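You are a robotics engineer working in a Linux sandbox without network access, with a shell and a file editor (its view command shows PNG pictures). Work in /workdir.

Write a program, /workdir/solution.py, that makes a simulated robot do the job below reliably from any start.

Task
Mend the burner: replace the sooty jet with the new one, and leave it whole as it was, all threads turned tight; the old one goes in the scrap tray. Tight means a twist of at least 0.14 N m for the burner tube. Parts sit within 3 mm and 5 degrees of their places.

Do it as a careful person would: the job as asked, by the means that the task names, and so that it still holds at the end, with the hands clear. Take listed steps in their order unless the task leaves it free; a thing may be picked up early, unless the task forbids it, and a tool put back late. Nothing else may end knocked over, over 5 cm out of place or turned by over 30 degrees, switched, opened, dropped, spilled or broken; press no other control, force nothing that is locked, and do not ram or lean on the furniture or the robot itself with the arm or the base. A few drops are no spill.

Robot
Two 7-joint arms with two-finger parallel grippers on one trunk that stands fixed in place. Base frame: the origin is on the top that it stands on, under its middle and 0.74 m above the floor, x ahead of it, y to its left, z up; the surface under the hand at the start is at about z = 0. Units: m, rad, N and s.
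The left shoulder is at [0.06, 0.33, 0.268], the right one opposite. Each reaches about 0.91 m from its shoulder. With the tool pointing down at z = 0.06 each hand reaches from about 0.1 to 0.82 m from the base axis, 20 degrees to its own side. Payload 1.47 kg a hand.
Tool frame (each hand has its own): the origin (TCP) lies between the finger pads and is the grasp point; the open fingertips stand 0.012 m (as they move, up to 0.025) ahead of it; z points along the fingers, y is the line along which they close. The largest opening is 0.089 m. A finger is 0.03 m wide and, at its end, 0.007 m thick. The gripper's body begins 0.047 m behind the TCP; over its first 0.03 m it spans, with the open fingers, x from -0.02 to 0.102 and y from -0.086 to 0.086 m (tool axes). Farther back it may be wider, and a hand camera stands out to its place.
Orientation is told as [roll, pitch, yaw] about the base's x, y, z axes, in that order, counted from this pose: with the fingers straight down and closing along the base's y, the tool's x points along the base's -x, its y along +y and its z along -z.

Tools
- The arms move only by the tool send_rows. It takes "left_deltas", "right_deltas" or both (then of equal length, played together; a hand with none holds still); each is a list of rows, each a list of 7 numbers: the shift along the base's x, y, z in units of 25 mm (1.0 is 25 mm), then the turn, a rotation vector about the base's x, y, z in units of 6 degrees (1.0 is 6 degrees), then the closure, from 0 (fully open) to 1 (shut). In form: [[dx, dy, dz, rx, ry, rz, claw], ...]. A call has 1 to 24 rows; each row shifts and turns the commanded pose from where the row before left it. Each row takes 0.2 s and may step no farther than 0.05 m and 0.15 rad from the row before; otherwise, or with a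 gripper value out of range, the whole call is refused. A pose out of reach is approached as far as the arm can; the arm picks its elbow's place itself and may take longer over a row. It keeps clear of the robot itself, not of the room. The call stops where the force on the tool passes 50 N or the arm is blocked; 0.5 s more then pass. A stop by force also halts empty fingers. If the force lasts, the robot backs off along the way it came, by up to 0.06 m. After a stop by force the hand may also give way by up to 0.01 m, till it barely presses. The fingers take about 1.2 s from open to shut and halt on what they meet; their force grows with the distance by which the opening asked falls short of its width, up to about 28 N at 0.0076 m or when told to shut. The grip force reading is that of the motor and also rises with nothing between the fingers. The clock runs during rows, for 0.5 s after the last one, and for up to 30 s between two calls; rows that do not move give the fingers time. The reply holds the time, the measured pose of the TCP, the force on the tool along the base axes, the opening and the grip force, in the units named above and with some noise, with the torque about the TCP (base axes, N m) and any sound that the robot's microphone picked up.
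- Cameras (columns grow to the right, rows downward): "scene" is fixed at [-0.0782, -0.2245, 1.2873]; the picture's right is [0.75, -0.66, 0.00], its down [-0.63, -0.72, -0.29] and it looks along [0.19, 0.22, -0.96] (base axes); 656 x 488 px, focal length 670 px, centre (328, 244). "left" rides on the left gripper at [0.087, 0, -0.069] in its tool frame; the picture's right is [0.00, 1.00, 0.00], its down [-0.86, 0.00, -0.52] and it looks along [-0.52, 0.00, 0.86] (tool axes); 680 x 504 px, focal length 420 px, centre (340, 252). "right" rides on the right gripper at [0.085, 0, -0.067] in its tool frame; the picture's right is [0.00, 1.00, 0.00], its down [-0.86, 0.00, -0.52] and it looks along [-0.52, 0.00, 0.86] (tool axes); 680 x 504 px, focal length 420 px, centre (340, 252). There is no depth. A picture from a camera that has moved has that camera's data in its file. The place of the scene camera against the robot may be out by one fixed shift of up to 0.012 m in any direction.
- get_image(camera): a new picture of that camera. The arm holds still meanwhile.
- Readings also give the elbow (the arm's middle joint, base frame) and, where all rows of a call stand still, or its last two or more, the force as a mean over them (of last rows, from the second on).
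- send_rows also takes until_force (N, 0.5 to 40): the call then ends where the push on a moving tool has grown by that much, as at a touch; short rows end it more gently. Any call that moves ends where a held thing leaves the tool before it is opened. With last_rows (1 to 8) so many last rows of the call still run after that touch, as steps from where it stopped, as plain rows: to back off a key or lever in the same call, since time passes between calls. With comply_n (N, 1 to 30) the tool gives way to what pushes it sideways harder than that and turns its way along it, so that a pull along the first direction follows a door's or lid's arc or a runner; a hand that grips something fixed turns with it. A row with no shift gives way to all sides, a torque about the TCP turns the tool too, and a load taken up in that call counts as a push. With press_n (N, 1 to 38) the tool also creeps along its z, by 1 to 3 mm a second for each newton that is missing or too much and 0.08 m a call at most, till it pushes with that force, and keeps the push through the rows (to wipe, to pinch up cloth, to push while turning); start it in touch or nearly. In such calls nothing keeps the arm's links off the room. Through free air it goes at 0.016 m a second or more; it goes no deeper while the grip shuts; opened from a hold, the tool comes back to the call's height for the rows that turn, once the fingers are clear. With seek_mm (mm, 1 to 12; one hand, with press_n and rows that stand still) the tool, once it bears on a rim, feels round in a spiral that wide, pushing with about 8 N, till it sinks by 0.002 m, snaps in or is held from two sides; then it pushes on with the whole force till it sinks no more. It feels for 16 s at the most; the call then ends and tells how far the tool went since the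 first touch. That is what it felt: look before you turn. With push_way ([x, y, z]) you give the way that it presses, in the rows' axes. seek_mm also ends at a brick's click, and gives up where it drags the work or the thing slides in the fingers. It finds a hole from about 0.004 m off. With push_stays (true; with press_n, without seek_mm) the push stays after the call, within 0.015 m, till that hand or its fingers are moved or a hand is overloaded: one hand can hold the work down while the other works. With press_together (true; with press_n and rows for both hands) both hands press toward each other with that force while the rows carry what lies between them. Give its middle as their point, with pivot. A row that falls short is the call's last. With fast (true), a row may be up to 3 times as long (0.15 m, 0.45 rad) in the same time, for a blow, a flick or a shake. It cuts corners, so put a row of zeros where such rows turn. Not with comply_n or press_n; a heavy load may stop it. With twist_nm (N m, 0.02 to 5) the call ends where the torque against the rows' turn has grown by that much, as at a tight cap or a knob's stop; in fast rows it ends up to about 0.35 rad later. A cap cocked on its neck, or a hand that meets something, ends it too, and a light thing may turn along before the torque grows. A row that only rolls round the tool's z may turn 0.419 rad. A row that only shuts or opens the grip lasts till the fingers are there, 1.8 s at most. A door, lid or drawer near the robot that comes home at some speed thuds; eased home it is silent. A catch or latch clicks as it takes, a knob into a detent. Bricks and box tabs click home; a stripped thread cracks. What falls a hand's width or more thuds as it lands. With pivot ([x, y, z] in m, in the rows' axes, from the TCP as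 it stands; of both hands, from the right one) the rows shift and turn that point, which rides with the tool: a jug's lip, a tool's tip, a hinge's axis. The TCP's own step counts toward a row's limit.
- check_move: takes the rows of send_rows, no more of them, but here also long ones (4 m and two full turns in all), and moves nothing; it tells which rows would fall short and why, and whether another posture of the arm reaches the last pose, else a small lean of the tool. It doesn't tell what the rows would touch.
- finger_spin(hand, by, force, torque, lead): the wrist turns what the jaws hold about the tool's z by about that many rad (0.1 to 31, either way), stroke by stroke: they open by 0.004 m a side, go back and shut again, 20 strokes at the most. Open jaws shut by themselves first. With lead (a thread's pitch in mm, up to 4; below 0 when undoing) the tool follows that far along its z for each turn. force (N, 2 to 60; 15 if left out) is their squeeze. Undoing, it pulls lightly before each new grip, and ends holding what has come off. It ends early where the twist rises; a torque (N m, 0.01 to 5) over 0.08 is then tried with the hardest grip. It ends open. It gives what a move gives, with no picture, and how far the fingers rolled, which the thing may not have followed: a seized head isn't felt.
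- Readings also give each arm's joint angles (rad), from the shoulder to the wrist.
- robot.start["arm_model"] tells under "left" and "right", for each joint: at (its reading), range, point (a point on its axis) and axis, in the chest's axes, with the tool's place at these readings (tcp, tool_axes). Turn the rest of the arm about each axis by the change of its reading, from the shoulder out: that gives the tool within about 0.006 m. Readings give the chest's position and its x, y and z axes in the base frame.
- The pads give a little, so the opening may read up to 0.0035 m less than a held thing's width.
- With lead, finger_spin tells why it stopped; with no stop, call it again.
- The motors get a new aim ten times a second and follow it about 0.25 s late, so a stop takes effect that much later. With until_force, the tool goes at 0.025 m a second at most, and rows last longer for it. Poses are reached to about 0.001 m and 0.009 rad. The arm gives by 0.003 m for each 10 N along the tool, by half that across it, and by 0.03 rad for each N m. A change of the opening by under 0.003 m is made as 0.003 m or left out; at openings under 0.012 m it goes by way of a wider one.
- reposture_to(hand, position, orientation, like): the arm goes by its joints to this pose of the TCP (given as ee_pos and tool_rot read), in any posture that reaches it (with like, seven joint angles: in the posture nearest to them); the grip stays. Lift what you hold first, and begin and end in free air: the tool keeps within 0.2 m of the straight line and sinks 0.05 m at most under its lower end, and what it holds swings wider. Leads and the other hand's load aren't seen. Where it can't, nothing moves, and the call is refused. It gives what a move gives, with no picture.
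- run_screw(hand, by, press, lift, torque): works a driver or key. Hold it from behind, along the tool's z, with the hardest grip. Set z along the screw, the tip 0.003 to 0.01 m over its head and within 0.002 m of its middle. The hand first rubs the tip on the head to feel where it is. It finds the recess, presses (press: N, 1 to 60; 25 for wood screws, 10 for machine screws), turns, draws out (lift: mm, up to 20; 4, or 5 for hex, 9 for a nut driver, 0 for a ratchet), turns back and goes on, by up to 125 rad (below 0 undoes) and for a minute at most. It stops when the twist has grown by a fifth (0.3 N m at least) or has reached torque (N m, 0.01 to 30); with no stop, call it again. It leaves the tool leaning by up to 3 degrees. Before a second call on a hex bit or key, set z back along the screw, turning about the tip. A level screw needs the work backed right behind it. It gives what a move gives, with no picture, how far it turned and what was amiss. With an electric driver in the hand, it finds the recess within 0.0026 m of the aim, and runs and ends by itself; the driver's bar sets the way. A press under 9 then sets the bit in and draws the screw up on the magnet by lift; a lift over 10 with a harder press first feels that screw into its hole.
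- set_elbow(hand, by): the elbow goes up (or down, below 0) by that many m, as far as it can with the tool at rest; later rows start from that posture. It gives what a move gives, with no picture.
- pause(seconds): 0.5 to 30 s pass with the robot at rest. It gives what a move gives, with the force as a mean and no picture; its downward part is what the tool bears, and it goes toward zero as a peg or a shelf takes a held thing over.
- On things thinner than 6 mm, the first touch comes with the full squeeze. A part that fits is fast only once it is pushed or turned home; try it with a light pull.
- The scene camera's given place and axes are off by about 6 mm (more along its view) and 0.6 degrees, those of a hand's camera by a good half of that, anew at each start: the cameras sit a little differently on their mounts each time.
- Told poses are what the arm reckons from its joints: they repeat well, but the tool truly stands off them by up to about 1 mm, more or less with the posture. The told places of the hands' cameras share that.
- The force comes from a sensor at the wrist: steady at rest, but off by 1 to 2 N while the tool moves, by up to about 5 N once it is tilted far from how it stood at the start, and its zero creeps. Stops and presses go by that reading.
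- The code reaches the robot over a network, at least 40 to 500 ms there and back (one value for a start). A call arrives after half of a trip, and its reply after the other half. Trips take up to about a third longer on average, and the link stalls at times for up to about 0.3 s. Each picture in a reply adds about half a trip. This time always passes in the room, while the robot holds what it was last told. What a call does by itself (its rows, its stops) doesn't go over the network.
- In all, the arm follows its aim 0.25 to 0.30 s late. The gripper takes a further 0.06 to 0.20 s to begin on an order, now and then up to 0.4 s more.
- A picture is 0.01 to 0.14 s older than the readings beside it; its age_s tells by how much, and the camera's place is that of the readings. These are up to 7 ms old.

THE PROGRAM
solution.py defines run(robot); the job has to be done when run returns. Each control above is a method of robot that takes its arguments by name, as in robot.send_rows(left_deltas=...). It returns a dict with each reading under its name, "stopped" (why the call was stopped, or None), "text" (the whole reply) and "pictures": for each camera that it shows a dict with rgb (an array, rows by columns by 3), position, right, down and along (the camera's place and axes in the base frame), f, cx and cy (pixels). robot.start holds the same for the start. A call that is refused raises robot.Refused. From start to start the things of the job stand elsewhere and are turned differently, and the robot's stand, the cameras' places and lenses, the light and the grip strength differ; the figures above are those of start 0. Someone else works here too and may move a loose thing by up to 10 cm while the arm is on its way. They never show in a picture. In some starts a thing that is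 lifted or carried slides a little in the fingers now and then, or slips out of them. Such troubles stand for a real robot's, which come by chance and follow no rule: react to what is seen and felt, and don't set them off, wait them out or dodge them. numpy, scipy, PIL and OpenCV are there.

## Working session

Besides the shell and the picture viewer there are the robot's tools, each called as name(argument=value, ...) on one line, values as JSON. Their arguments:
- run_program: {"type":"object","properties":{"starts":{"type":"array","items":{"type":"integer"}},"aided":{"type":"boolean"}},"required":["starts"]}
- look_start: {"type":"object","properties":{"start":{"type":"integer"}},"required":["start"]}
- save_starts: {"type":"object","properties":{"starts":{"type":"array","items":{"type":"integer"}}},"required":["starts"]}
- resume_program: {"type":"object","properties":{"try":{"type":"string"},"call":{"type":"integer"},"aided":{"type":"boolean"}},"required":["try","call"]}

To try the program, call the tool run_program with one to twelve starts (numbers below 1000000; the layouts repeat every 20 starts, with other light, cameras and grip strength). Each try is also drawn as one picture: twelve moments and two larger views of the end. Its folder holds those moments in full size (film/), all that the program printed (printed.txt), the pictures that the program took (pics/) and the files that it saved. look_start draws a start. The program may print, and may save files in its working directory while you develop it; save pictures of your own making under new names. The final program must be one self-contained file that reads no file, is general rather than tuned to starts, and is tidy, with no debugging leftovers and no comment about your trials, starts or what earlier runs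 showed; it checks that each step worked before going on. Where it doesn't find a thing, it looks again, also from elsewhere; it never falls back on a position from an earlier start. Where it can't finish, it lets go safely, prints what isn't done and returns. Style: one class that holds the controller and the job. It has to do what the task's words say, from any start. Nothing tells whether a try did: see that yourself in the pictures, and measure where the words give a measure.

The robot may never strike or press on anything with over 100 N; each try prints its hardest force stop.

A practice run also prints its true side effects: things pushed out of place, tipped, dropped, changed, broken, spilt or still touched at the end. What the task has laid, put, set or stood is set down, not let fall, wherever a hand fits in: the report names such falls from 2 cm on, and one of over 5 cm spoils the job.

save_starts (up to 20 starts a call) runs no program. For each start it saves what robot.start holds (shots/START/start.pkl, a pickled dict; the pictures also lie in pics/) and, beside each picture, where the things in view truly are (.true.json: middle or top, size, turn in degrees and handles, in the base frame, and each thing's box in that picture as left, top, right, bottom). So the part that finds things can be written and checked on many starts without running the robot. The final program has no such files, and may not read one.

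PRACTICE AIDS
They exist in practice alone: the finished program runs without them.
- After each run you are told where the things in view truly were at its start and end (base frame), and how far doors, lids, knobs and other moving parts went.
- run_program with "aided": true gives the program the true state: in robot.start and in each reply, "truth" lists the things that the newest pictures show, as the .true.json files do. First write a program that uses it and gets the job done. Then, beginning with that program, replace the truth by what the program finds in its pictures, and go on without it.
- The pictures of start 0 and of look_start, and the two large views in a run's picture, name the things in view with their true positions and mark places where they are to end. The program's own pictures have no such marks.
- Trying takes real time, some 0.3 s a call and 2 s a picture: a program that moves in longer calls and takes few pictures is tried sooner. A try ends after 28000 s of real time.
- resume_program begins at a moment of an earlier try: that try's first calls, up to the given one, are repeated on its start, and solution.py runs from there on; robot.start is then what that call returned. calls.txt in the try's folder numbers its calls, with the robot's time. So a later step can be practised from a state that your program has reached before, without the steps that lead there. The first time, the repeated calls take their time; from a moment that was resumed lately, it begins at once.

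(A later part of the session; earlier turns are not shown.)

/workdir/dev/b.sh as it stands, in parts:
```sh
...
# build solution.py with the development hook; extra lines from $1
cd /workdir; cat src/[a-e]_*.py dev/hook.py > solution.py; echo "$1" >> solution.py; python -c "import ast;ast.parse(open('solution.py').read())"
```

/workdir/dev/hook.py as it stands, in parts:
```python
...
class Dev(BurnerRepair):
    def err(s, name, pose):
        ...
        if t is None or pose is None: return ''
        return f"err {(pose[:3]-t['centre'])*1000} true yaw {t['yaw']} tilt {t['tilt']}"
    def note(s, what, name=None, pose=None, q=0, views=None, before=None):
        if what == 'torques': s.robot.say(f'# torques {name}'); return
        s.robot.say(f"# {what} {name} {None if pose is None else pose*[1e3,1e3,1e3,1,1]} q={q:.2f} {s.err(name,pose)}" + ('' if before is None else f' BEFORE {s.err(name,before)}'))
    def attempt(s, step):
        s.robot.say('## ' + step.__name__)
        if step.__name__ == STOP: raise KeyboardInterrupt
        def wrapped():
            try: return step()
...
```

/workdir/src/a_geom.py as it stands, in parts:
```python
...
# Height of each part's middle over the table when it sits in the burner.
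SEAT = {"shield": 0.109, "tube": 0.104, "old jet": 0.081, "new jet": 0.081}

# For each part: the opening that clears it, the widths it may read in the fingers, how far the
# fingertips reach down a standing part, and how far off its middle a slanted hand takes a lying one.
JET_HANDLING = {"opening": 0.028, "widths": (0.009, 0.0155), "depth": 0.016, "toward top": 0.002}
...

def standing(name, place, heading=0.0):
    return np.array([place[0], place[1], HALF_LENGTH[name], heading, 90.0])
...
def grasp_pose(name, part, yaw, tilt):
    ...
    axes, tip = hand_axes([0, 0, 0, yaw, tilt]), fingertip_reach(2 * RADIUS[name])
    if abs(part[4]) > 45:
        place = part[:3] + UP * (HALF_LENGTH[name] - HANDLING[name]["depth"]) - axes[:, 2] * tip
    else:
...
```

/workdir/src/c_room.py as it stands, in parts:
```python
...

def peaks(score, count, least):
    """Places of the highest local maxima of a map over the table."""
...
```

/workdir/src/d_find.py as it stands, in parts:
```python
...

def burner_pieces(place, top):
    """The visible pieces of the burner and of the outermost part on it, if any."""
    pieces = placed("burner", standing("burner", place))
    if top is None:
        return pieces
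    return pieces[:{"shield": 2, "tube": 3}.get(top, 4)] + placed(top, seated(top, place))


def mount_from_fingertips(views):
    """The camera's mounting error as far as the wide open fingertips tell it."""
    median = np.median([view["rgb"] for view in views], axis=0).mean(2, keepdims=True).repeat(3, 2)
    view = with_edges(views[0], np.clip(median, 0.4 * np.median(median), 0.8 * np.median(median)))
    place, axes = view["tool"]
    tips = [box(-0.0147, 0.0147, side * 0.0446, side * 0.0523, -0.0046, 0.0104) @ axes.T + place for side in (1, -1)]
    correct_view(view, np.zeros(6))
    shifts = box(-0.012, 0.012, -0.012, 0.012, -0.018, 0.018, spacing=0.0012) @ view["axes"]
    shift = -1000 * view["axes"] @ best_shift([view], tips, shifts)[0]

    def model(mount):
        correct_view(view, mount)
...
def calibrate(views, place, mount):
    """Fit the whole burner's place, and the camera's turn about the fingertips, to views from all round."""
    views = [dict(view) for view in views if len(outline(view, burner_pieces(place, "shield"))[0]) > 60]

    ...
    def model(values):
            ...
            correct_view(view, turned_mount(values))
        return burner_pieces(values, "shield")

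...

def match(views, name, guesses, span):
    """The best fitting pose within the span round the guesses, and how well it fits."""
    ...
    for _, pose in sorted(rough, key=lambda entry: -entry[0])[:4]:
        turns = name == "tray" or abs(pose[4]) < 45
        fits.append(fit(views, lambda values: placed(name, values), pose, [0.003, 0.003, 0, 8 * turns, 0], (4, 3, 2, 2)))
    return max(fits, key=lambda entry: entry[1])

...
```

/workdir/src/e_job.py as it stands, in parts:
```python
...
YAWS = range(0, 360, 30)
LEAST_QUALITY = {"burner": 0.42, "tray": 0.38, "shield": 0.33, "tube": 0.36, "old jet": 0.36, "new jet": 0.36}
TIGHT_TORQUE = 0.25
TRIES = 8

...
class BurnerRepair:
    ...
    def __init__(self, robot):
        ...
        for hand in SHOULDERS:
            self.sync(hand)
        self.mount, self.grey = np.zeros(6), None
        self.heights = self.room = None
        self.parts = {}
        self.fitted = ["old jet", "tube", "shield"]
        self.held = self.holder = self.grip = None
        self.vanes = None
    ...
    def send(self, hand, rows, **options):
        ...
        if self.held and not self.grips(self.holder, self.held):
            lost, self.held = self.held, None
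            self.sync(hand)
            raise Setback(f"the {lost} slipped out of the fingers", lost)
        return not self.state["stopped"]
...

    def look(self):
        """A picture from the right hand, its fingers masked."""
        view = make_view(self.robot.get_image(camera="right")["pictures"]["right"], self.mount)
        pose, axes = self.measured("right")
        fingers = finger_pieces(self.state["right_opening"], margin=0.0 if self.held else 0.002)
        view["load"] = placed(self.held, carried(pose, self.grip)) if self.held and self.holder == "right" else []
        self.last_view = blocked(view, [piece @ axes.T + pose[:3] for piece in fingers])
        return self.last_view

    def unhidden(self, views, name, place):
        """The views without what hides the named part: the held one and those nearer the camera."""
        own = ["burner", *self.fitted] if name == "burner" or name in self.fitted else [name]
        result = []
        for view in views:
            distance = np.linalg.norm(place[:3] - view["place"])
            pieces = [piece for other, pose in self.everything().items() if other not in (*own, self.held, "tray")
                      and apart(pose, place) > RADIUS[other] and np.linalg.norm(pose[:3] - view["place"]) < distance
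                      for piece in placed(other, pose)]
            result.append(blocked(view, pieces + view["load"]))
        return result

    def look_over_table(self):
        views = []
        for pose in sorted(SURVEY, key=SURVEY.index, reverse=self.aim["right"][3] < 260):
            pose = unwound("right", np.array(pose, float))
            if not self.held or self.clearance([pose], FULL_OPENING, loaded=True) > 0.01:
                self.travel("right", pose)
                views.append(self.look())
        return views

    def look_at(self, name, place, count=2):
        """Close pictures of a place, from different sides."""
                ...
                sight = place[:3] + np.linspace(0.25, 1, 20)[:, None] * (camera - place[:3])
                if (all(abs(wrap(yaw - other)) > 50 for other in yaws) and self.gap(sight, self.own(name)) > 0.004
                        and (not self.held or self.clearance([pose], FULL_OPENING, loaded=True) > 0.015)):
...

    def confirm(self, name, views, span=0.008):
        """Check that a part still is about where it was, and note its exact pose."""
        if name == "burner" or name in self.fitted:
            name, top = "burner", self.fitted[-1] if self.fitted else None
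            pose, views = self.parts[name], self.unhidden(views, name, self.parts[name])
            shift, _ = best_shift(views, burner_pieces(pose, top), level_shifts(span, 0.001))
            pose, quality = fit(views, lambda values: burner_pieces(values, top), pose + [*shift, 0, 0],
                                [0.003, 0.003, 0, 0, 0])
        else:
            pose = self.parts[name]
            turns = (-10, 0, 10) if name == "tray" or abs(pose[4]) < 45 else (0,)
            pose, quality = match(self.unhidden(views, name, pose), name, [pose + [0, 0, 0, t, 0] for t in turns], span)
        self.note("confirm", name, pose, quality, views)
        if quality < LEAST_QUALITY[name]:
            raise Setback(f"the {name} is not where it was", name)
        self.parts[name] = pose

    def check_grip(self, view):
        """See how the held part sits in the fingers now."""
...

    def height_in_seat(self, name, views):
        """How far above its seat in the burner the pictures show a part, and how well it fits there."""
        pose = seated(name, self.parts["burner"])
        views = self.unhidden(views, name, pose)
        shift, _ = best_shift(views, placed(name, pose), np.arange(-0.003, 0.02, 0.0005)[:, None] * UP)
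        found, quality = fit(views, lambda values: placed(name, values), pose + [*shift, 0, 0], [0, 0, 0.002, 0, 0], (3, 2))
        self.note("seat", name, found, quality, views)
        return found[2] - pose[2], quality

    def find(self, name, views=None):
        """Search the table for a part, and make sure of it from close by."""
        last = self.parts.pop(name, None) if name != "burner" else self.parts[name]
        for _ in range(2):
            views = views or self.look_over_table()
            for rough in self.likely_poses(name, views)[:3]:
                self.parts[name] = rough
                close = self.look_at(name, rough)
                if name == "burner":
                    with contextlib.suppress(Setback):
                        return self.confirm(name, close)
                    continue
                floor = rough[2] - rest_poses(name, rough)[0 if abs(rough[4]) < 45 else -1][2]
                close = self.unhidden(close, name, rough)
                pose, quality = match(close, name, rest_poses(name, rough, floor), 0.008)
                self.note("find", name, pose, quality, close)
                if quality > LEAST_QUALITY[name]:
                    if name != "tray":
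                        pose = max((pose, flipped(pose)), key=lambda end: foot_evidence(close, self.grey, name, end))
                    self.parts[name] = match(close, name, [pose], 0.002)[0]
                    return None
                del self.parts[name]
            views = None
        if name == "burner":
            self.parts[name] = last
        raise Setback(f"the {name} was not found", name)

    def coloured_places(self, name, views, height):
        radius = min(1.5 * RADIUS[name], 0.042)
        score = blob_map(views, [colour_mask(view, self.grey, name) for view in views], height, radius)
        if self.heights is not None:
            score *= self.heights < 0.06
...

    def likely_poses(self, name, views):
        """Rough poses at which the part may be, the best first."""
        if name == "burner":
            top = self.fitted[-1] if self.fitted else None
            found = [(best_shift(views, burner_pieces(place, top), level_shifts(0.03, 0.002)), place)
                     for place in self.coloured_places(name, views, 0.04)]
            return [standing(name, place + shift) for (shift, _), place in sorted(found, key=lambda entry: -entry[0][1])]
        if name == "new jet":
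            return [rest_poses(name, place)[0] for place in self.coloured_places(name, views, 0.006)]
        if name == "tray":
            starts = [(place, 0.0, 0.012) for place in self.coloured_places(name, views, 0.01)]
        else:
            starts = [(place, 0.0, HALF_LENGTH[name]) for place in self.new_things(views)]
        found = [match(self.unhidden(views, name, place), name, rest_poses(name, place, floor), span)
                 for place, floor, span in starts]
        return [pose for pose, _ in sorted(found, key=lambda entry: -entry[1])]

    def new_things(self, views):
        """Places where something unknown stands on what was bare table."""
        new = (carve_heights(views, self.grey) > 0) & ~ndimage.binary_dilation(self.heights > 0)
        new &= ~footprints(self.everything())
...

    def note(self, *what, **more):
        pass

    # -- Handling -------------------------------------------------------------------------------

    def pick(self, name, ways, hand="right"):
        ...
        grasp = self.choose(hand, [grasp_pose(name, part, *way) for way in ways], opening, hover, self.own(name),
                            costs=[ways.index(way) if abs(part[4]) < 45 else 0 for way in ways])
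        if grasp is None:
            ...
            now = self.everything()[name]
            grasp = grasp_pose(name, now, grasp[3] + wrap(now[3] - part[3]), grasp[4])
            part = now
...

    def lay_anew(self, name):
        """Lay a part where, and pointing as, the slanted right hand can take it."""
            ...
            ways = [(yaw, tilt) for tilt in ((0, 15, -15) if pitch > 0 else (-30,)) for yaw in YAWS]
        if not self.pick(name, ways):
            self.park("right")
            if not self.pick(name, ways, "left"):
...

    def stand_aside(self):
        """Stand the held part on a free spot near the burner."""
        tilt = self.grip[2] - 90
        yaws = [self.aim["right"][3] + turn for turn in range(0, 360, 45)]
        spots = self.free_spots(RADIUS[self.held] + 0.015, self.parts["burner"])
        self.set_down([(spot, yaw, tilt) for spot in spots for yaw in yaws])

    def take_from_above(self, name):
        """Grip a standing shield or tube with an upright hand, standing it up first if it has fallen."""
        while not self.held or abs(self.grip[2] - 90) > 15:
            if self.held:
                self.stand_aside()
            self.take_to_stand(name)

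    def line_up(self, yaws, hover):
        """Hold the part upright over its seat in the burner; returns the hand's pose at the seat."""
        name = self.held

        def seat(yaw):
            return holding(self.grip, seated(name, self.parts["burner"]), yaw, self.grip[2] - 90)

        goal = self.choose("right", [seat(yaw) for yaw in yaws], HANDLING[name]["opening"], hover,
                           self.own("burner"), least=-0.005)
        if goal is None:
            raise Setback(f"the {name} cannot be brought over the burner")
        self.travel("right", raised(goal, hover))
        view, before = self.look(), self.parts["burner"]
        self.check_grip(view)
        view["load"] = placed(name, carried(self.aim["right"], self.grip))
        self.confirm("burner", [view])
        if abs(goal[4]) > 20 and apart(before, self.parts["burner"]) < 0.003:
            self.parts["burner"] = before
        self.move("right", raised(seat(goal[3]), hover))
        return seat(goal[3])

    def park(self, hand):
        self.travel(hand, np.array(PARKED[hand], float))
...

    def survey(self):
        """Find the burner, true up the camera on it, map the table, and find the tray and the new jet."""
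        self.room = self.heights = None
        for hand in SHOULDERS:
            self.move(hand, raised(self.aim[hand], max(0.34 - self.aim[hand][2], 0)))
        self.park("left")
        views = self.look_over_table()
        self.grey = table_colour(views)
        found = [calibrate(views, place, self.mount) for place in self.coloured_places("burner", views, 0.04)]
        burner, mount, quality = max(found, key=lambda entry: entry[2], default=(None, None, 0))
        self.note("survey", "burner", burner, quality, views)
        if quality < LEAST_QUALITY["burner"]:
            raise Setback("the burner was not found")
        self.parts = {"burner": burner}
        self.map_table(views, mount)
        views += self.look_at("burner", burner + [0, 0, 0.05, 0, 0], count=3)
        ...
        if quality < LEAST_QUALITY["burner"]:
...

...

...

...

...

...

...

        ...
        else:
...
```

```bash
cd /workdir; cp -r src /tmp/src_v1; python - <<'E'
def sub(s,a,b,new):
    i=s.index(a); j=s.index(b,i); return s[:i]+new+s[j:]
def rep(s,a,b):
    assert s.count(a)==1,(s.count(a),a); return s.replace(a,b)
s=open('src/a_geom.py').read()
s=rep(s,'''        place = part[:3] + UP * (HALF_LENGTH[name] - HANDLING[name]["depth"]) - axes[:, 2] * tip''',
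'''        upward = part_axes(part)[:, 2] * np.sign(part[4])
        place = part[:3] + upward * (HALF_LENGTH[name] - HANDLING[name]["depth"]) - axes[:, 2] * tip''')
s=rep(s,'''SEAT = {"shield": 0.109, "tube": 0.104, "old jet": 0.081, "new jet": 0.081}
''','''SEAT = {"shield": 0.109, "tube": 0.104, "old jet": 0.081, "new jet": 0.081}
PARTS_BENEATH = {"shield": 2, "tube": 1, "old jet": 0, "new jet": 0}
THREAD_PITCH = 0.0015
''')
s=rep(s,'''def standing(name''','''def lies(pose):
    return abs(pose[4]) < 45


def standing(name''')
s=rep(s,"    if abs(part[4]) > 45:\n","    if not lies(part):\n")
open('src/a_geom.py','w').write(s)

s=open('src/d_find.py').read()
s=s.replace("abs(pose[4]) < 45","lies(pose)")
s=rep(s,'''def match(views''','''def askew_poses(name, burner):
    """The ways in which a part may have come to rest on the burner without being in its seat."""
    seat = seated(name, burner)
    if name == "shield":
        return [raised(seat, 0.005)] + [seat + [*(0.00045 * lean * toward(side) + 0.004 * UP), side, -lean]
                                        for side in range(0, 360, 30) for lean in (6, 12)]
    if name == "tube":
        return []
    return [np.array([*(seat[:2] + 0.018 * toward(side)[:2]), 0.069, side + turn, 0.0])
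            for side in range(0, 360, 20) for turn in (60, 90, 120, -60, -90, -120)]


def match(views''')
open('src/d_find.py','w').write(s)

s=open('src/c_room.py').read()
s=rep(s,'''def peaks(''','''def robot_stand():
    """The cells of the table that the robot's pole and the feet of its arms take."""
    feet = [((0.0, 0.0), 0.06), ((0.04, 0.0), 0.04)] + [(shoulder, 0.075) for shoulder in SHOULDERS.values()]
    return np.any([np.linalg.norm(GROUND[..., :2] - middle, axis=2) < radius for middle, radius in feet], axis=0)


def peaks(''')
open('src/c_room.py','w').write(s)

s=open('src/e_job.py').read()
s=s.replace("abs(pose[4]) < 45","lies(pose)").replace("abs(part[4]) < 45","lies(part)")
s=rep(s,'"burner": 0.42,','"burner": 0.45,')
s=rep(s,"TRIES = 8","TRIES = 12")
s=rep(s,'''            lost, self.held = self.held, None
            self.sync(hand)
''','''            self.sync(hand)
            lost, self.held = self.held, None
            self.parts[lost] = carried(self.aim[self.holder], self.grip)
            if lost in self.fitted:
                self.fitted.remove(lost)
''')
s=sub(s,"    def look(self):","    def unhidden(",'''    def look(self):
        """A picture from the right hand, its fingers masked."""
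        pose, axes = self.measured("right")
        view = make_view(self.robot.get_image(camera="right")["pictures"]["right"], self.mount, (pose[:3], axes))
        view["load"] = placed(self.held, carried(pose, self.grip)) if self.held and self.holder == "right" else []
        fingers = finger_pieces(self.state["right_opening"], margin=0.0005 if self.held else 0.002)
        return blocked(view, [piece @ axes.T + pose[:3] for piece in fingers])

''')
s=sub(s,"    def unhidden(","    def look_at(",'''    def unhidden(self, views, name, place):
        """The views without what hides the named part: the held one and those nearer the camera."""
        others = [(other, pose) for other, pose in self.everything().items()
                  if other not in (*self.own(name), self.held, "tray") and apart(pose, place) > RADIUS[other]]
        return [blocked(view, view["load"] + [
            piece for other, pose in others for piece in placed(other, pose)
            if np.linalg.norm(pose[:3] - view["place"]) < np.linalg.norm(place[:3] - view["place"])]) for view in views]

    def look_over_table(self):
        poses = [unwound("right", pose) for pose in SURVEY]
        if abs(poses[-1][3] - self.aim["right"][3]) < abs(poses[0][3] - self.aim["right"][3]):
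            poses.reverse()
        views = []
        for pose in poses:
            if not self.held or self.clearance([pose], FULL_OPENING, loaded=True) > 0.01:
                self.travel("right", pose)
                views.append(self.look())
        return views

''')
s=rep(s,"abs(wrap(yaw - other)) > 50","abs(wrap(yaw - other)) > 80")
s=sub(s,"    def confirm(","    def check_grip(",'''    def confirm(self, name, views, span=0.008):
        """Check that a part still is about where it was, and note its exact pose."""
        name = self.own(name)[0]
        pose = self.parts[name]
        views = self.unhidden(views, name, pose)
        if name == "burner":
            pose, quality = match_burner(views, pose, self.fitted[-1] if self.fitted else None, span)
        else:
            turns = (-10, 0, 10) if name == "tray" or lies(pose) else (0,)
            pose, quality = match(views, name, [pose + [0, 0, 0, turn, 0] for turn in turns], span)
        self.note("confirm", name, pose, quality, views)
        if quality < LEAST_QUALITY[name]:
            raise Setback(f"the {name} is not where it was", name)
        if name == "shield" and pose[4] == 90:
            pose[3] = vane_bearing(views, pose)
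        self.parts[name] = pose

''')
s=sub(s,"    def height_in_seat(","    def coloured_places(",'''    def height_in_seat(self, name, views):
        """How far above its seat in the burner the pictures show a part; infinite if it is not there."""
        pose = seated(name, self.parts["burner"])
        views = self.unhidden(views, "burner", pose)
        shift, _ = best_shift(views, placed(name, pose), np.arange(-0.003, 0.012, 0.0005)[:, None] * UP)
        found, quality = fit(views, lambda values: placed(name, values), pose + [*shift, 0, 0],
                             [0.0005, 0.0005, 0.002, 0, 0], (3, 2))
        self.note("seat", name, found, quality, views)
        return found[2] - pose[2] if quality > LEAST_QUALITY[name] else np.inf

    def find(self, name):
        """Search for a part that is not where it was thought to be."""
        if name in self.fitted:
            self.fitted.remove(name)
            self.parts[name] = seated(name, self.parts["burner"])
        last = self.parts[name] if name == "burner" else self.parts.pop(name, self.parts["burner"])
        if name in SEAT and apart(last, self.parts["burner"]) < 0.06 and self.find_on_burner(name):
            return
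        for _ in range(2):
            if any(self.recognise(name, rough) for rough in self.likely_poses(name, self.look_over_table())[:3]):
                return
        if name == "burner":
            self.parts[name] = last
        raise Setback(f"the {name} was not found", name)

    def find_on_burner(self, name):
        """Whether a part has fallen into its seat, or has come to rest on the burner."""
        self.parts[name] = raised(seated(name, self.parts["burner"]), 0.01)
        views = self.look_at(name, self.parts[name])
        del self.parts[name]
        burner, quality = match_burner(views, self.parts["burner"], name, 0.01)
        if quality > LEAST_QUALITY["burner"]:
            self.parts["burner"] = burner
        height = self.height_in_seat(name, views) if len(self.fitted) == PARTS_BENEATH[name] else np.inf
        if height < (0.0025 if name == "shield" else 0.009):
            self.fitted.append(name)
            return True
        pose, quality = match(views, name, askew_poses(name, self.parts["burner"]), 0.005)
        self.note("askew", name, pose, quality, views)
        if quality > LEAST_QUALITY[name] + 0.1:
            self.parts[name] = self.foot_down(views, name, pose) if lies(pose) else pose
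        return name in self.parts

    def recognise(self, name, rough):
        """Whether a close look shows the part near the rough pose; if so, its pose is noted."""
        self.parts[name] = rough
        views = self.unhidden(self.look_at(name, rough), name, rough)
        if name == "burner":
            pose, quality = match_burner(views, rough, self.fitted[-1] if self.fitted else None, 0.01)
        else:
            floor = TRAY_FLOOR if name != "tray" and self.in_tray(rough) else 0.0
            pose, quality = match(views, name, rest_poses(name, rough, floor), 0.008)
        self.note("find", name, pose, quality, views)
        if quality > LEAST_QUALITY[name]:
            self.parts[name] = self.foot_down(views, name, pose) if name in SEAT else pose
        elif name != "burner":
            del self.parts[name]
        return quality > LEAST_QUALITY[name]

    def foot_down(self, views, name, pose):
        """The pose, turned end for end if the pictures show the foot of the part at its other end."""
        ends = [match(views, name, [end], 0.003)[0] for end in (pose, flipped(pose))]
        self.note("ends", name, ends, [foot_evidence(views, self.grey, name, end) for end in ends])
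        return max(ends, key=lambda end: foot_evidence(views, self.grey, name, end))

    def in_tray(self, pose):
        return "tray" in self.parts and np.abs((pose - self.parts["tray"])[:3] @ part_axes(self.parts["tray"])).max() < 0.038

''')
s=sub(s,"    def likely_poses(","    def new_things(",'''    def likely_poses(self, name, views):
        """Rough poses at which the part may be, the best first."""
        if name == "new jet":
            return [rest_poses(name, place)[0] for place in self.coloured_places(name, views, 0.006)]
        if name == "burner":
            found = [match_burner(views, standing(name, place), self.fitted[-1] if self.fitted else None, 0.03)
                     for place in self.coloured_places(name, views, 0.04)]
        else:
            if name == "tray":
                starts = [(place, 0.0, 0.012) for place in self.coloured_places(name, views, 0.01)]
            else:
                starts = [(place, 0.0, HALF_LENGTH[name]) for place in self.new_things(views)]
                starts.append((self.parts["tray"], TRAY_FLOOR, 0.032))
            found = [match(self.unhidden(views, name, place), name, rest_poses(name, place, floor), span)
                     for place, floor, span in starts]
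        for pose, quality in found:
            self.note("likely", name, pose, quality)
        return [pose for pose, _ in sorted(found, key=lambda entry: -entry[1])]

''')
s=rep(s,'''        for pose, quality in found:
            self.note("likely", name, pose, quality)
''','''        self.note("likely", name, found)
''')
s=rep(s,'''    def note(self, *what, **more):
        pass

''','')
s=rep(s,"grasp[3] + wrap(now[3] - part[3]), grasp[4])","grasp[3] + lies(part) * wrap(now[3] - part[3]), grasp[4])")
s=sub(s,"    def stand_aside(","    def take_from_above(",'''    def stand_aside(self):
        """Stand the held part on a free spot near the burner, turning it as little as may be."""
        yaws = self.aim["right"][3] + np.array([0, 25, -25, 50, -50, 90, -90, 135, -135, 180])
        spots = self.free_spots(RADIUS[self.held] + 0.015, self.parts["burner"])
        self.set_down([(spot, yaw, self.grip[2] - 90) for spot in spots for yaw in yaws])

    def clear_away(self, name):
        """See to it that a part that has come off the burner is out of the way."""
        if not self.held and distance_to_part(self.kept_free, name, self.parts[name]) < 0.003:
            self.take_to_stand(name)
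        if self.held:
            self.stand_aside()

    def let_go(self):
        """Lower the held part until it rests on something, and open the hand."""
        hand, name = self.holder, self.held
        lowest = np.vstack(placed(name, carried(self.aim[hand], self.grip)))[:, 2].min()
        self.feel(hand, raised(self.aim[hand], -lowest - 0.002))
        if name not in self.fitted:
            self.parts[name] = carried(self.aim[hand], self.grip)
        self.release(hand, HANDLING[name]["opening"])
        self.move(hand, raised(self.aim[hand], HANDLING[name]["depth"] + 0.022))

    def withdraw_left(self):
        """Open the left hand, back it off along its fingers and park it."""
        if self.held and self.holder == "left":
            self.let_go()
        if self.aim["left"][4] < -35:
            self.set_opening("left", FULL_OPENING)
            self.sync("left")
            back = max(0.15 - self.aim["left"][2], 0) / -self.aim_axes["left"][2, 2]
            self.move("left", self.aim["left"] - [*(back * self.aim_axes["left"][:, 2]), 0, 0])
        if apart(self.aim["left"], PARKED["left"]) > 0.02:
            self.park("left")

''')
s=sub(s,"    def survey(","    def holding_down(",'''    def survey(self):
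        """Find the burner, true up the camera, map the table, and find the tray and the new jet."""
        self.room = self.heights = None
        self.opening["right"] = FULL_OPENING
        for hand in SHOULDERS:
            self.move(hand, raised(self.aim[hand], max(0.34 - self.aim[hand][2], 0)))
        self.park("left")
        views = self.look_over_table()
        self.grey, mount = table_colour(views), mount_from_fingertips(views)
        for view in views:
            correct_view(view, mount)
        found = [calibrate(views, place, mount) for place in self.coloured_places("burner", views, 0.04)]
        burner, mount, quality = max(found, key=lambda entry: entry[2], default=(None, None, 0))
        self.note("survey", "burner", burner, quality, views)
        if quality < LEAST_QUALITY["burner"]:
            raise Setback("the burner was not found")
        self.parts = {"burner": burner}
        self.map_table(views, mount)
        close = self.look_at("burner", raised(burner, 0.05))
        views += close
        self.parts["burner"], mount, quality = calibrate(views, burner, mount)
        self.note("calibrated", "burner", self.parts["burner"], quality, views)
        if quality < LEAST_QUALITY["burner"]:
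            raise Setback("the burner has moved")
        self.map_table(views, mount)
        self.vanes = vane_bearing(close, seated("shield", self.parts["burner"]))
        trays, jets = (self.likely_poses(name, views) for name in ("tray", "new jet"))
        if not trays or not any(self.recognise("new jet", rough) for rough in jets):
            raise Setback("the new jet was not found" if trays else "the tray was not found")
        self.parts["tray"] = trays[0]
        self.map_table(views, mount)
        self.keep_room_free()

    def map_table(self, views, mount):
        """Work out how far each point over the table is from anything but the parts of the job."""
        self.mount = mount
        for view in views:
            correct_view(view, mount)
        self.heights = carve_heights(views, self.grey)
        self.heights[footprints(self.parts)] = 0
        self.heights[robot_stand()] = np.maximum(self.heights[robot_stand()], 0.03)
        solid = self.heights[..., None] > CELL * np.arange(LEVELS + 12)
        solid[:, np.flatnonzero((self.heights == 0).any(0))[-1]:] = False
        self.room = ndimage.distance_transform_edt(~solid, CELL) - CELL / 2

    def keep_room_free(self):
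        """Note where the hands will have to be low later on, so that nothing is left there."""
        burner, jet, tray = (self.parts[name] for name in ("burner", "new jet", "tray"))
        inserting = [holding([-0.009, 0.022], seated("new jet", burner), yaw, -45) for yaw in (95, 115, 135)]
        poses = [max(inserting, key=lambda pose: self.clearance([pose], 0.028, self.own("burner"))),
                 self.holding_down(95), grasp_pose("new jet", jet, jet[3], 45), np.array([*tray[:2], 0.04, 90, 0])]
        points = np.vstack([hand_points(FULL_OPENING) @ hand_axes(pose).T + pose[:3] for pose in poses])
        self.kept_free = np.vstack([points[points[:, 2] < 0.125], *placed("burner", burner)])

''')
s=sub(s,"    def take_off_shield(","    def roll_range(",'''    def take_off_shield(self):
        if "shield" in self.fitted:
            if not self.pick("shield", [(yaw, 0) for yaw in YAWS]):
                raise Setback("the hand does not get at the shield")
            self.fitted.remove("shield")
        self.clear_away("shield")

''')
s=sub(s,"    def take_off_tube(","    def start_new_jet(",'''    def take_off_tube(self):
        if "tube" in self.fitted:
            low, high = self.roll_range()
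            if not self.held and not self.pick("tube", [(low, 0)]):
                raise Setback("the hand does not get at the tube")
            for _ in range(int(2400 / (high - low + 1)) + 1):
                self.press(10)
                before = self.aim["right"]
                self.roll(high - before[3], press_n=10, comply_n=2)
                rise, turns = self.aim["right"][2] - before[2], (self.aim["right"][3] - before[3]) / 360
                self.press(1)
                if (rise < 0.6 * THREAD_PITCH * turns
                        and self.feel("right", raised(self.aim["right"], 0.010), force=4.5, step=0.002) == 0):
                    break
                self.regrip_tube(low)
            else:
                raise Setback("the tube does not come off")
            self.grip = grip_of(self.aim["right"], raised(seated("tube", self.parts["burner"]), 0.014))
            self.fitted.remove("tube")
        self.clear_away("tube")

    def pull_old_jet(self):
        """Draw the jet out of its socket while the left hand holds the burner down."""
        name = "old jet"
        sides = sorted(range(70, 125, 10), key=lambda side: abs(side - 95) / 2000 - min(
            self.clearance([self.holding_down(side)], FULL_OPENING, self.own(name)), 0.012))
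        jet, opening = seated(name, self.parts["burner"]), HANDLING[name]["opening"]
        for side in sides:
            grasps = [grasp_pose(name, jet, side + turn, -12) for turn in (0, 15)]
            grasp = self.choose("right", grasps, opening, 0.08, self.own(name), least=-0.005)
            if grasp is not None:
                break
        else:
            raise Setback("the hand does not get at the old jet")
        self.opening["right"] = opening
        self.travel("right", raised(grasp, 0.08))

        def behind(distance):
            pose = unwound("left", self.holding_down(side))
            return pose - [*hand_axes(pose)[:, 2] * distance, 0, 0]

        self.opening["left"] = FULL_OPENING
        self.travel("left", behind(0.16))
        self.move("left", behind(0.07))
        self.confirm("burner", [self.look()])
        self.move("left", behind(0.045))
        if self.feel("left", behind(0), force=4, step=0.005) > 0.004:
            raise Setback("the left hand met something on its way to the burner", "burner")
        self.set_opening("left", 0.0)
        if not 0.070 < self.state["left_opening"] < 0.083:
            raise Setback("the left hand missed the burner", "burner")
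        self.move("right", raised(grasp, 0.04))
        self.confirm("burner", [self.look()], span=0.005)
        jet = seated(name, self.parts["burner"])
        self.close_on(name, jet, grasp_pose(name, jet, *grasp[3:]))
        self.move("right", raised(self.aim["right"], 0.03), step=0.004)
        self.fitted.remove(name)
        self.withdraw_left()

    def scrap_old_jet(self):
        name = "old jet"
        if name in self.fitted:
            if self.held:
                self.release("right", HANDLING[name]["opening"])
            self.pull_old_jet()
        elif not self.held:
            if self.in_tray(self.parts[name]):
                return
            if not self.pick(name, self.ways_to_lift(name)):
                self.lay_anew(name)
                raise Setback("the old jet had to be laid anew")
        tilt = self.aim["right"][4] if lies(carried(self.aim["right"], self.grip)) else self.grip[2] - 90

        def in_tray(yaw):
            return raised(self.resting(self.parts["tray"], yaw, tilt), TRAY_FLOOR)

        goal = self.choose("right", [in_tray(yaw) for yaw in YAWS], HANDLING[name]["opening"], 0.04, ("tray",))
        if goal is None:
            raise Setback("the hand does not get at the tray")
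        self.travel("right", raised(goal, 0.04))
        self.confirm("tray", [self.look()], span=0.012)
        goal = unwound("right", in_tray(goal[3]))
        self.move("right", raised(goal, 0.02))
        self.feel("right", raised(goal, -0.005), force=2.5, step=0.003)
        self.release("right", HANDLING[name]["opening"])
        self.move("right", raised(self.aim["right"], 0.06))
        self.parts[name], quality = match([self.look()], name, rest_poses(name, self.parts["tray"], TRAY_FLOOR), 0.03)
        self.note("in tray", name, self.parts[name], quality)
        if quality < LEAST_QUALITY[name] or not self.in_tray(self.parts[name]):
            raise Setback("the old jet is not seen in the tray", name)

''')
s=sub(s,"    def lay_anew(","        if not self.pick(name, ways):\n            self.park",'''    def ways_to_lift(self, name):
        """The (yaw, tilt) ways to grip a loose part if it need not be stood up, the best first."""
        part = self.parts[name]
        if lies(part):
            return [(part[3] + turn, tilt) for tilt in (0, 15, -15, 30) for turn in (0, 180)]
        return [(yaw, tilt) for tilt in (0, 15, -15) for yaw in YAWS]

    def lay_anew(self, name):
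        """Lay a part where, and pointing as, the slanted right hand can take it."""
        pitch = self.parts[name][4]
        ways = self.ways_to_lift(name) if pitch > -45 else [(yaw, -30) for yaw in YAWS]
''')
s=rep(s,'''            self.find(name)
            self.take_to_stand(name)''','''            self.take_to_stand(name)''')
s=sub(s,"        view = self.look()\n        self.confirm(\"burner\", [view])\n        height, quality","    def screw_on_tube(",'''        height = self.seen_height(name)
        if height > 0.009:
            raise Setback("the new jet does not stand in its socket", name)
        jet = raised(seated(name, self.parts["burner"]), height)
        self.close_on(name, jet, grasp_pose(name, jet, grasp[3], 0))
        for force in (18, 24, 30):
            self.press(force, 1.6)
            if "snap" in self.state["text"]:
                break
        self.press(1)
        self.release("right", opening)
        self.move("right", raised(grasp, hover))
        if self.seen_height(name) > 0.0025:
            raise Setback("the new jet is not home")

    def seen_height(self, name):
        """How far above its seat a picture from where the hand is shows a part."""
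        view = self.look()
        self.confirm("burner", [view])
        return self.height_in_seat(name, [view])

''')
s=rep(s,'''        view = self.look()
        self.confirm("burner", [view])
        if self.height_in_seat("tube", [view])[0] > 0.0025:
            raise Setback("the tube is not home")''','''        if self.seen_height("tube") > 0.0025:
            raise Setback("the tube is not home")''')
s=rep(s,'''        elif not self.pick("tube", [(high, 0)]):''','''        elif not self.held and not self.pick("tube", [(high, 0)]):''')
s=s[:s.index("    def put_shield_back(")]+'''    def put_shield_back(self):
        name = "shield"
        if name in self.fitted:
            return
        self.take_from_above(name)
        yaw = self.aim["right"][3] + wrap(self.vanes - self.parts[name][3], 120)
        seat = self.line_up([yaw, yaw + 120, yaw - 120], hover=0.105)
        self.move("right", raised(seat, 0.098))
        self.feel("right", raised(seat, -0.004), step=0.005)
        self.press(4)
        if self.aim["right"][2] - seat[2] > 0.003:
            self.press(8, seek_mm=5)
        self.press(1)
        self.release("right", HANDLING[name]["opening"])
        self.move("right", raised(self.aim["right"], 0.07))
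        del self.parts[name]
        self.fitted.append(name)
        if self.seen_height(name) > 0.0025:
            raise Setback("the shield is not home", name)

    # -- The job --------------------------------------------------------------------------------

    def attempt(self, step):
        """Do a step; after a setback, find again what is missing and take the step up where it stands."""
        missing = []
        for tries_done in range(TRIES):
            try:
                if tries_done:
                    self.withdraw_left()
                while missing:
                    self.find(missing[-1])
                    missing.pop()
                step()
                return True
            except (Setback, self.robot.Refused) as setback:
                print(f"Setback: {setback}.")
                missing += [name for name in getattr(setback, "parts", ()) if name not in missing]
        return False

    def leave(self):
        """Put down what is still held, and take both hands away."""
        moves = [self.withdraw_left,
                 lambda: self.held and self.held not in self.fitted and self.stand_aside(),
                 lambda: self.held and self.let_go(),
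                 lambda: self.move("right", raised(self.aim["right"], 0.33 - self.aim["right"][2]))]
        for move in moves:
            with contextlib.suppress(Setback, self.robot.Refused):
                move()

    def run(self):
        steps = [("find the parts", self.survey),
                 ("take the wind shield off", self.take_off_shield),
                 ("unscrew the burner tube", self.take_off_tube),
                 ("put the sooty jet in the scrap tray", self.scrap_old_jet),
                 ("fit the new jet", self.fit_new_jet),
                 ("screw the burner tube on tight", self.screw_on_tube),
                 ("put the wind shield back", self.put_shield_back)]
        while steps and self.attempt(steps[0][1]):
            steps.pop(0)
        self.leave()
        print("Not done: " + "; ".join(what for what, _ in steps) + "." if steps else "The burner is mended.")


def run(robot):
    BurnerRepair(robot).run()
'''
s=rep(s,"TIGHT_TORQUE = 0.25","TRAY_FLOOR = 0.003\nTIGHT_TORQUE = 0.25")
open('src/e_job.py','w').write(s)

s=open('src/d_find.py').read()
s=sub(s,"def burner_pieces(","def mount_from",'''def burner_pieces(place, top):
    """The pieces of the burner that the outermost part on it leaves to be seen."""
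    return placed("burner", standing("burner", place))[:{"shield": 2, "tube": 3}.get(top, 4)]


def whole_burner(place):
    return burner_pieces(place, "shield") + placed("shield", seated("shield", place))


def match_burner(views, guess, top, span):
    """The burner's pose within the span round the guess, and how well it fits."""
    if top:
        cover = [np.vstack([piece, piece + 0.006 * UP]) for piece in placed(top, seated(top, guess))]
        views = [blocked(view, cover) for view in views]
    shift, _ = best_shift(views, burner_pieces(guess, top), level_shifts(span, max(0.001, span / 16)))
    return fit(views, lambda values: burner_pieces(values, top), guess + [*shift, 0, 0], [0.003, 0.003, 0, 0, 0])


''')
s=rep(s,'burner_pieces(place, "shield"))[0]) > 60]','whole_burner(place))[0]) > 60]')
s=rep(s,'return burner_pieces(values, "shield")','return whole_burner(values)')
s=rep(s,'''    return max(fits, key=lambda entry: entry[1])''','''    return max(fits, key=lambda entry: entry[1], default=(None, 0.0))''')
open('src/d_find.py','w').write(s)

s=open('dev/hook.py').read()
s=sub(s,"    def note(","    def attempt(",'''    def note(s, what, name=None, pose=None, q=0, views=None, before=None):
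        K = [1e3,1e3,1e3,1,1]
        if what == 'torques': s.robot.say(f'# torques {name}'); return
        if what == 'ends': s.robot.say(f'# ends {name} ' + ' '.join(f'{p*K} {e:.0f};' for p, e in zip(pose, q))); return
        if what == 'likely': s.robot.say(f'# likely {name} ' + ' '.join(f'{np.round(p*K)} {e:.2f};' for p, e in pose)); return
        s.robot.say(f"# {what} {name} {None if pose is None else pose*K} q={q:.2f} {s.err(name,pose)}" + ('' if before is None else f' BEFORE {s.err(name,before)}'))
''')
s=rep(s,'''        if t is None or pose is None: return \'\'''','''        if t is None or pose is None: return \'\'''')
s=rep(s,'''return f"err {(pose[:3]-t['centre'])*1000} true yaw {t['yaw']} tilt {t['tilt']}"''','''return f"err {(pose[:3]-t['centre'])*1000} y{t['yaw']:.0f} t{t['tilt']}"''')
open('dev/hook.py','w').write(s)
E
dev/b.sh ""; python -c "
import solution; print('ok')"; cat > dev/n.sh <<'E'
#!/bin/bash
# notes of a run: dev/n.sh 032 [start] [from] [to]
for f in /workdir/runs/$1_start$2*/log.txt; do echo "== $f" | sed 's/.*runs.//'; awk -v a=${3:-0} -v b=${4:-99999} '$1>=a && $1<=b && $2 ~ /^#/' $f | sed -E 's/ +/ /g; s/\[ /[/g; s/ 38\. 0\. 90\. ?\]/]/; s/\. /  /g; s/ +/ /g' | cut -c1-${W:-170}; done
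E
cat > dev/l.sh <<'E'
#!/bin/bash
# all calls of a run between two times: dev/l.sh 032 start from to
awk -v a=$3 -v b=$4 '$1>=a && $1<=b' /workdir/runs/$1_start$2/log.txt | sed -E "s/'//g; s/ +/ /g; s/\[ /[/g; s/press_n: /P/; s/, comply_n: 2//; s/until_force: /U/; s/stopped in row ([0-9]+) \([a-z]+ hand\): /STOP\1 /; s/\{fast: True\}/f/" | cut -c1-${W:-170}
E
chmod +x dev/*.sh
```

```text
ok
```

```bash
cd /workdir; python - <<'E'
def rep(s,a,b):
    assert s.count(a)==1,(s.count(a),a); return s.replace(a,b)
s=open('src/e_job.py').read()
s=rep(s,'''        last = self.parts[name] if name == "burner" else self.parts.pop(name, self.parts["burner"])
''','''        last = self.parts.pop(name, self.parts["burner"]) if name in SEAT else self.parts[name]
''')
s=rep(s,'''        if name == "burner":
            self.parts[name] = last
''','''        if name not in SEAT:
            self.parts[name] = last
''')
s=rep(s,'''        elif name != "burner":
            del self.parts[name]''','''        elif name in SEAT:
            del self.parts[name]''')
open('src/e_job.py','w').write(s)
E
dev/b.sh ""
```

```text
(no output)
```

run_program(starts=[116,103], aided=true)

```text
start 116: the program ran to its end; ended at 174 s after 281 calls; force stops 0; side effects: none; picture: runs/032_start116/film.png
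truly, at the start (base frame, m): wind shield middle [0.335, 0.145, 0.109], turned -90.0 degrees; new jet middle [0.221, -0.048, 0.006], turned -104.0 degrees; burner tube middle [0.335, 0.145, 0.104], turned -90.0 degrees; scrap tray top [0.265, 0.305, 0.004], turned -90.0 degrees; bench burner middle [0.335, 0.145, 0.038], turned -90.0 degrees; small gas can middle [0.315, -0.135, 0.07], turned -90.0 degrees; burner leaflet middle [0.616, 0.111, 0.133], turned -90.0 degrees; scrap tray middle [0.265, 0.305, 0.009], turned -90.0 degrees
truly, at the end (base frame, m): wind shield middle [0.185, 0.104, 0.051], turned -90.0 degrees; new jet middle [0.134, -0.014, 0.006], turned -106.0 degrees; burner tube middle [0.334, 0.142, 0.109], turned 147.0 degrees; scrap tray top [0.265, 0.305, 0.004], turned -90.0 degrees; bench burner middle [0.334, 0.142, 0.038], turned -90.0 degrees; scrap tray middle [0.265, 0.305, 0.009], turned -90.0 degrees; burner leaflet middle [0.616, 0.111, 0.133], turned -90.0 degrees; small gas can middle [0.315, -0.135, 0.07], turned -90.0 degrees
Setback: there is no room to set the tube down.
Setback: there is no room to set the tube down.
Setback: there is no room to set the tube down.
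Setback: there is no room to set the tube down.
Setback: there is no room to set the tube down.
Setback: there is no room to set the tube down.
Setback: there is no room to set the tube down.
Setback: there is no room to set the tube down.
Setback: there is no room to set the tube down.
Setback: there is no room to set the tube down.
Setback: there is no room to set the tube down.
Setback: there is no room to set the tube down.
Not done: unscrew the burner tube; put the sooty jet in the scrap tray; fit the new jet; screw the burner tube on tight; put the wind shield back.
t 173.6

start 103: the program ran to its end; ended at 756 s after 439 calls; force stops 0; side effects: none; picture: runs/032_start103/film.png
truly, at the start (base frame, m): wind shield middle [0.285, 0.045, 0.109], turned -90.0 degrees; new jet middle [0.33, -0.106, 0.006], turned 105.0 degrees; burner tube middle [0.285, 0.045, 0.104], turned -90.0 degrees; scrap tray top [0.215, 0.205, 0.004], turned -90.0 degrees; small gas can middle [0.265, -0.235, 0.07], turned -90.0 degrees; burner leaflet middle [0.495, 0.092, 0.133], turned -86.0 degrees; bench burner middle [0.285, 0.045, 0.038], turned -90.0 degrees; scrap tray middle [0.215, 0.205, 0.009], turned -90.0 degrees; refill leaflet middle [0.564, -0.445, 0.133], turned -90.0 degrees
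truly, at the end (base frame, m): wind shield middle [0.092, 0.124, 0.051], turned -67.0 degrees; new jet middle [0.381, -0.058, 0.006], turned 109.0 degrees; burner tube middle [0.2, 0.02, 0.04], turned 85.0 degrees; sooty jet middle [0.214, 0.205, 0.019], turned -59.0 degrees; scrap tray top [0.215, 0.205, 0.004], turned -90.0 degrees; burner leaflet middle [0.495, 0.092, 0.133], turned -86.0 degrees; bench burner middle [0.286, 0.045, 0.038], turned -90.0 degrees; small gas can middle [0.265, -0.235, 0.07], turned -90.0 degrees
Setback: the new jet was not found.
Setback: the shield slipped out of the fingers.
Setback: the tube slipped out of the fingers.
Setback: neither hand gets at the new jet.
Setback: neither hand gets at the new jet.
Setback: neither hand gets at the new jet.
Setback: the fingers met something on the way down to the new jet.
Setback: neither hand gets at the new jet.
Setback: neither hand gets at the new jet.
Setback: neither hand gets at the new jet.
Setback: neither hand gets at the new jet.
Setback: neither hand gets at the new jet.
Setback: neither hand gets at the new jet.
Setback: neither hand gets at the new jet.
Setback: the fingers met something on the way down to the new jet.
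Not done: fit the new jet; screw the burner tube on tight; put the wind shield back.
t 755.4
```

```bash
cd /workdir; dev/n.sh 032 116 0 150 | uniq -f1 | head -24; dev/n.sh 032 103 0 420 | head -70
```

```text
032_start116/log.txt
 0.0 ## survey
 21.7 # survey burner [334.9 145.4] q=0.70 err [-0.1 0.4 0 ] y-90 t0
 30.8 # calibrated burner [335.2 145.7] q=0.69 err [0.2 0.7 0 ] y-90 t0
 30.8 # likely tray [266 307 9 0 90.] 0.40; [266 268 9 0 90.] 0.13;
 40.8 # find new jet [219.4 -45.6 6 151.2 0 ] q=0.19 err [43.4 -15.6 0 ] y-126 t90
 43.6 # find new jet [321.9 -261.9 6 267.3 0 ] q=0.28 err [187.9 -247.9 0 ] y-106 t90
 51.0 # find new jet [246.4 -214.5 15 0 -90 ] q=0.34 err [112.4 -200.5 9 ] y-106 t90
 56.5 # find new jet [245.3 -252.3 15 0 -90 ] q=0.37 err [111.3 -238.3 9 ] y-106 t90
 56.5 # ends new jet [245.7 -252.6 15 0 -90 ] -341; [243.7 -253.4 15 0 90 ] -334;
 56.5 ## take_off_shield
 61.9 # confirm burner [335.1 145.7] q=0.91 err [0.1 0.7 0 ] y-90 t0
 76.5 # confirm shield [185.5 103.6 51 0 90 ] q=0.51 err [0.5 -0.4 0 ] y-90 t0
 76.5 ## take_off_tube
 82.0 # confirm burner [335.2 145.8] q=0.84 err [0.2 0.8 0 ] y-90 t0
 97.4 # confirm burner [335.3 145.9] q=0.83 err [0.3 0.9 0 ] y-90 t0
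 110.4 # confirm burner [335.6 146.1] q=0.85 err [0.6 1.1 0 ] y-90 t0
 123.5 # confirm burner [335.3 145.8] q=0.84 err [0.3 0.8 0 ] y-90 t0
 136.8 # confirm burner [335.2 145.6] q=0.83 err [0.2 0.6 0 ] y-90 t0
 147.4 #! there is no room to set the tube down
032_start103/log.txt
 0.0 ## survey
 23.6 # survey burner [284.9 44.3] q=0.79 err [-0.1 -0.7 0 ] y-90 t0
 33.7 # calibrated burner [285 44.7] q=0.74 err [-0 -0.3 0 ] y-90 t0
 33.7 # likely tray [216 204 9 0 90.] 0.54; [208 206 9 83 90.] 0.33; [217 179 9 1 90.] 0.21;
 48.1 # find new jet [328.7 -105.7 6 -0.4 0 ] q=0.30 err [-37.3 -36.7 0 ] y97 t90
 48.1 #! the new jet was not found
 69.3 # survey burner [285 44.4] q=0.79 err [0 -0.6 0 ] y-90 t0
 79.5 # calibrated burner [285 44.8] q=0.73 err [0 -0.2 0 ] y-90 t0
 79.5 # likely tray [216 203 9 0 90.] 0.53; [217 178 9 1 90.] 0.21;
 91.7 # find new jet [380.9 -52.2 6 1.8 0 ] q=0.69 err [-0.1 -0.2 0 ] y107 t90
 91.7 # ends new jet [380.9 -52.2 6 1.8 0 ] 2006; [382.3 -52.2 6 181.7 0 ] 1754;
 91.7 ## take_off_shield
 96.9 # confirm burner [284.9 45.] q=0.89 err [-0.1 0 0 ] y-90 t0
 106.3 #! the shield slipped out of the fingers
 127.9 # likely shield [435 423 27 0 0.] 0.20; [1 -255 27 294 0.] 0.75; [92 123 51 0 90.] 0.58; [231 193 27 271 0.] 0.26; [4 6 27 62 0.] 0.24; [-22 477 51 0 -90.] 0.31; [
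 127.9 # find shield [-6.6 -263.4 27 0 0 ] q=0.00 err [-98.6 -387.4 -24 ] y-67 t0
 144.4 # find shield [91.8 123.6 51 0 90 ] q=0.59 err [-0.2 -0.4 0 ] y-67 t0
 144.4 # ends shield [91.8 123.6 51 0 90 ] 0; [92.1 123.7 51 0 -90 ] 0;
 144.4 ## take_off_tube
 148.2 # confirm burner [284.9 44.9] q=0.83 err [-0.1 -0.1 0 ] y-90 t0
 164.6 # confirm burner [285 44.9] q=0.80 err [0 -0.1 0 ] y-90 t0
 179.0 # confirm burner [284.8 45.] q=0.80 err [-0.2 -0 0 ] y-90 t0
 193.6 # confirm burner [284.8 44.9] q=0.81 err [-0.2 -0.1 0 ] y-90 t0
 207.8 # confirm burner [285.1 44.8] q=0.81 err [0.1 -0.2 0 ] y-90 t0
 222.5 #! the tube slipped out of the fingers
 243.1 # likely tube [-39 361 16 346 0.] 0.14; [522 448 16 59 0.] 0.19; [-0 -262 16 314 0.] 0.55; [200 19 40 0 90.] 0.74; [330 -413 16 283 0.] 0.28; [237 -83 16 2 0.] 0.3
 255.6 # find tube [199.5 19.6 40 0 90 ] q=0.80 err [-0.5 -0.4 0 ] y85 t0
 255.6 # ends tube [199.5 19.6 40 0 90 ] 4; [198.9 18 40 0 -90 ] 0;
 255.6 ## scrap_old_jet
 263.9 # confirm burner [284.8 44.6] q=0.82 err [-0.2 -0.4 0 ] y-90 t0
 271.4 # confirm burner [285 45.2] q=0.77 err [0 0.2 0 ] y-90 t0
 289.1 # confirm tray [214 205.3 9 -0.4 90 ] q=0.45 err [-1 0.3 0 ] y-90 t0
 295.2 # in tray old jet [212.7 206.2 18 0 90 ] q=0.65 err [-1.3 1.2 -1 ] y-59 t0
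 295.2 ## fit_new_jet
 300.8 #! neither hand gets at the new jet
 333.1 # find new jet [380.8 -52.7 6 2.2 0 ] q=0.60 err [-0.2 -0.7 0 ] y107 t90
 333.1 # ends new jet [380.8 -52.7 6 2.3 0 ] 1003; [382.7 -52.2 6 183.8 0 ] 864;
 338.1 #! neither hand gets at the new jet
 372.9 # find new jet [381 -51.8 6 -2.4 0 ] q=0.52 err [0 0.2 0 ] y107 t90
 372.9 # ends new jet [381.1 -51.8 6 -2.4 0 ] 880; [380.8 -51.5 6 178.5 0 ] 797;
 377.9 #! neither hand gets at the new jet
 413.1 # find new jet [380.7 -52.6 6 3.2 0 ] q=0.55 err [-0.3 -0.6 0 ] y107 t90
 413.1 # ends new jet [380.6 -52.6 6 3.2 0 ] 1002; [382.4 -52 6 183.1 0 ] 868;
```

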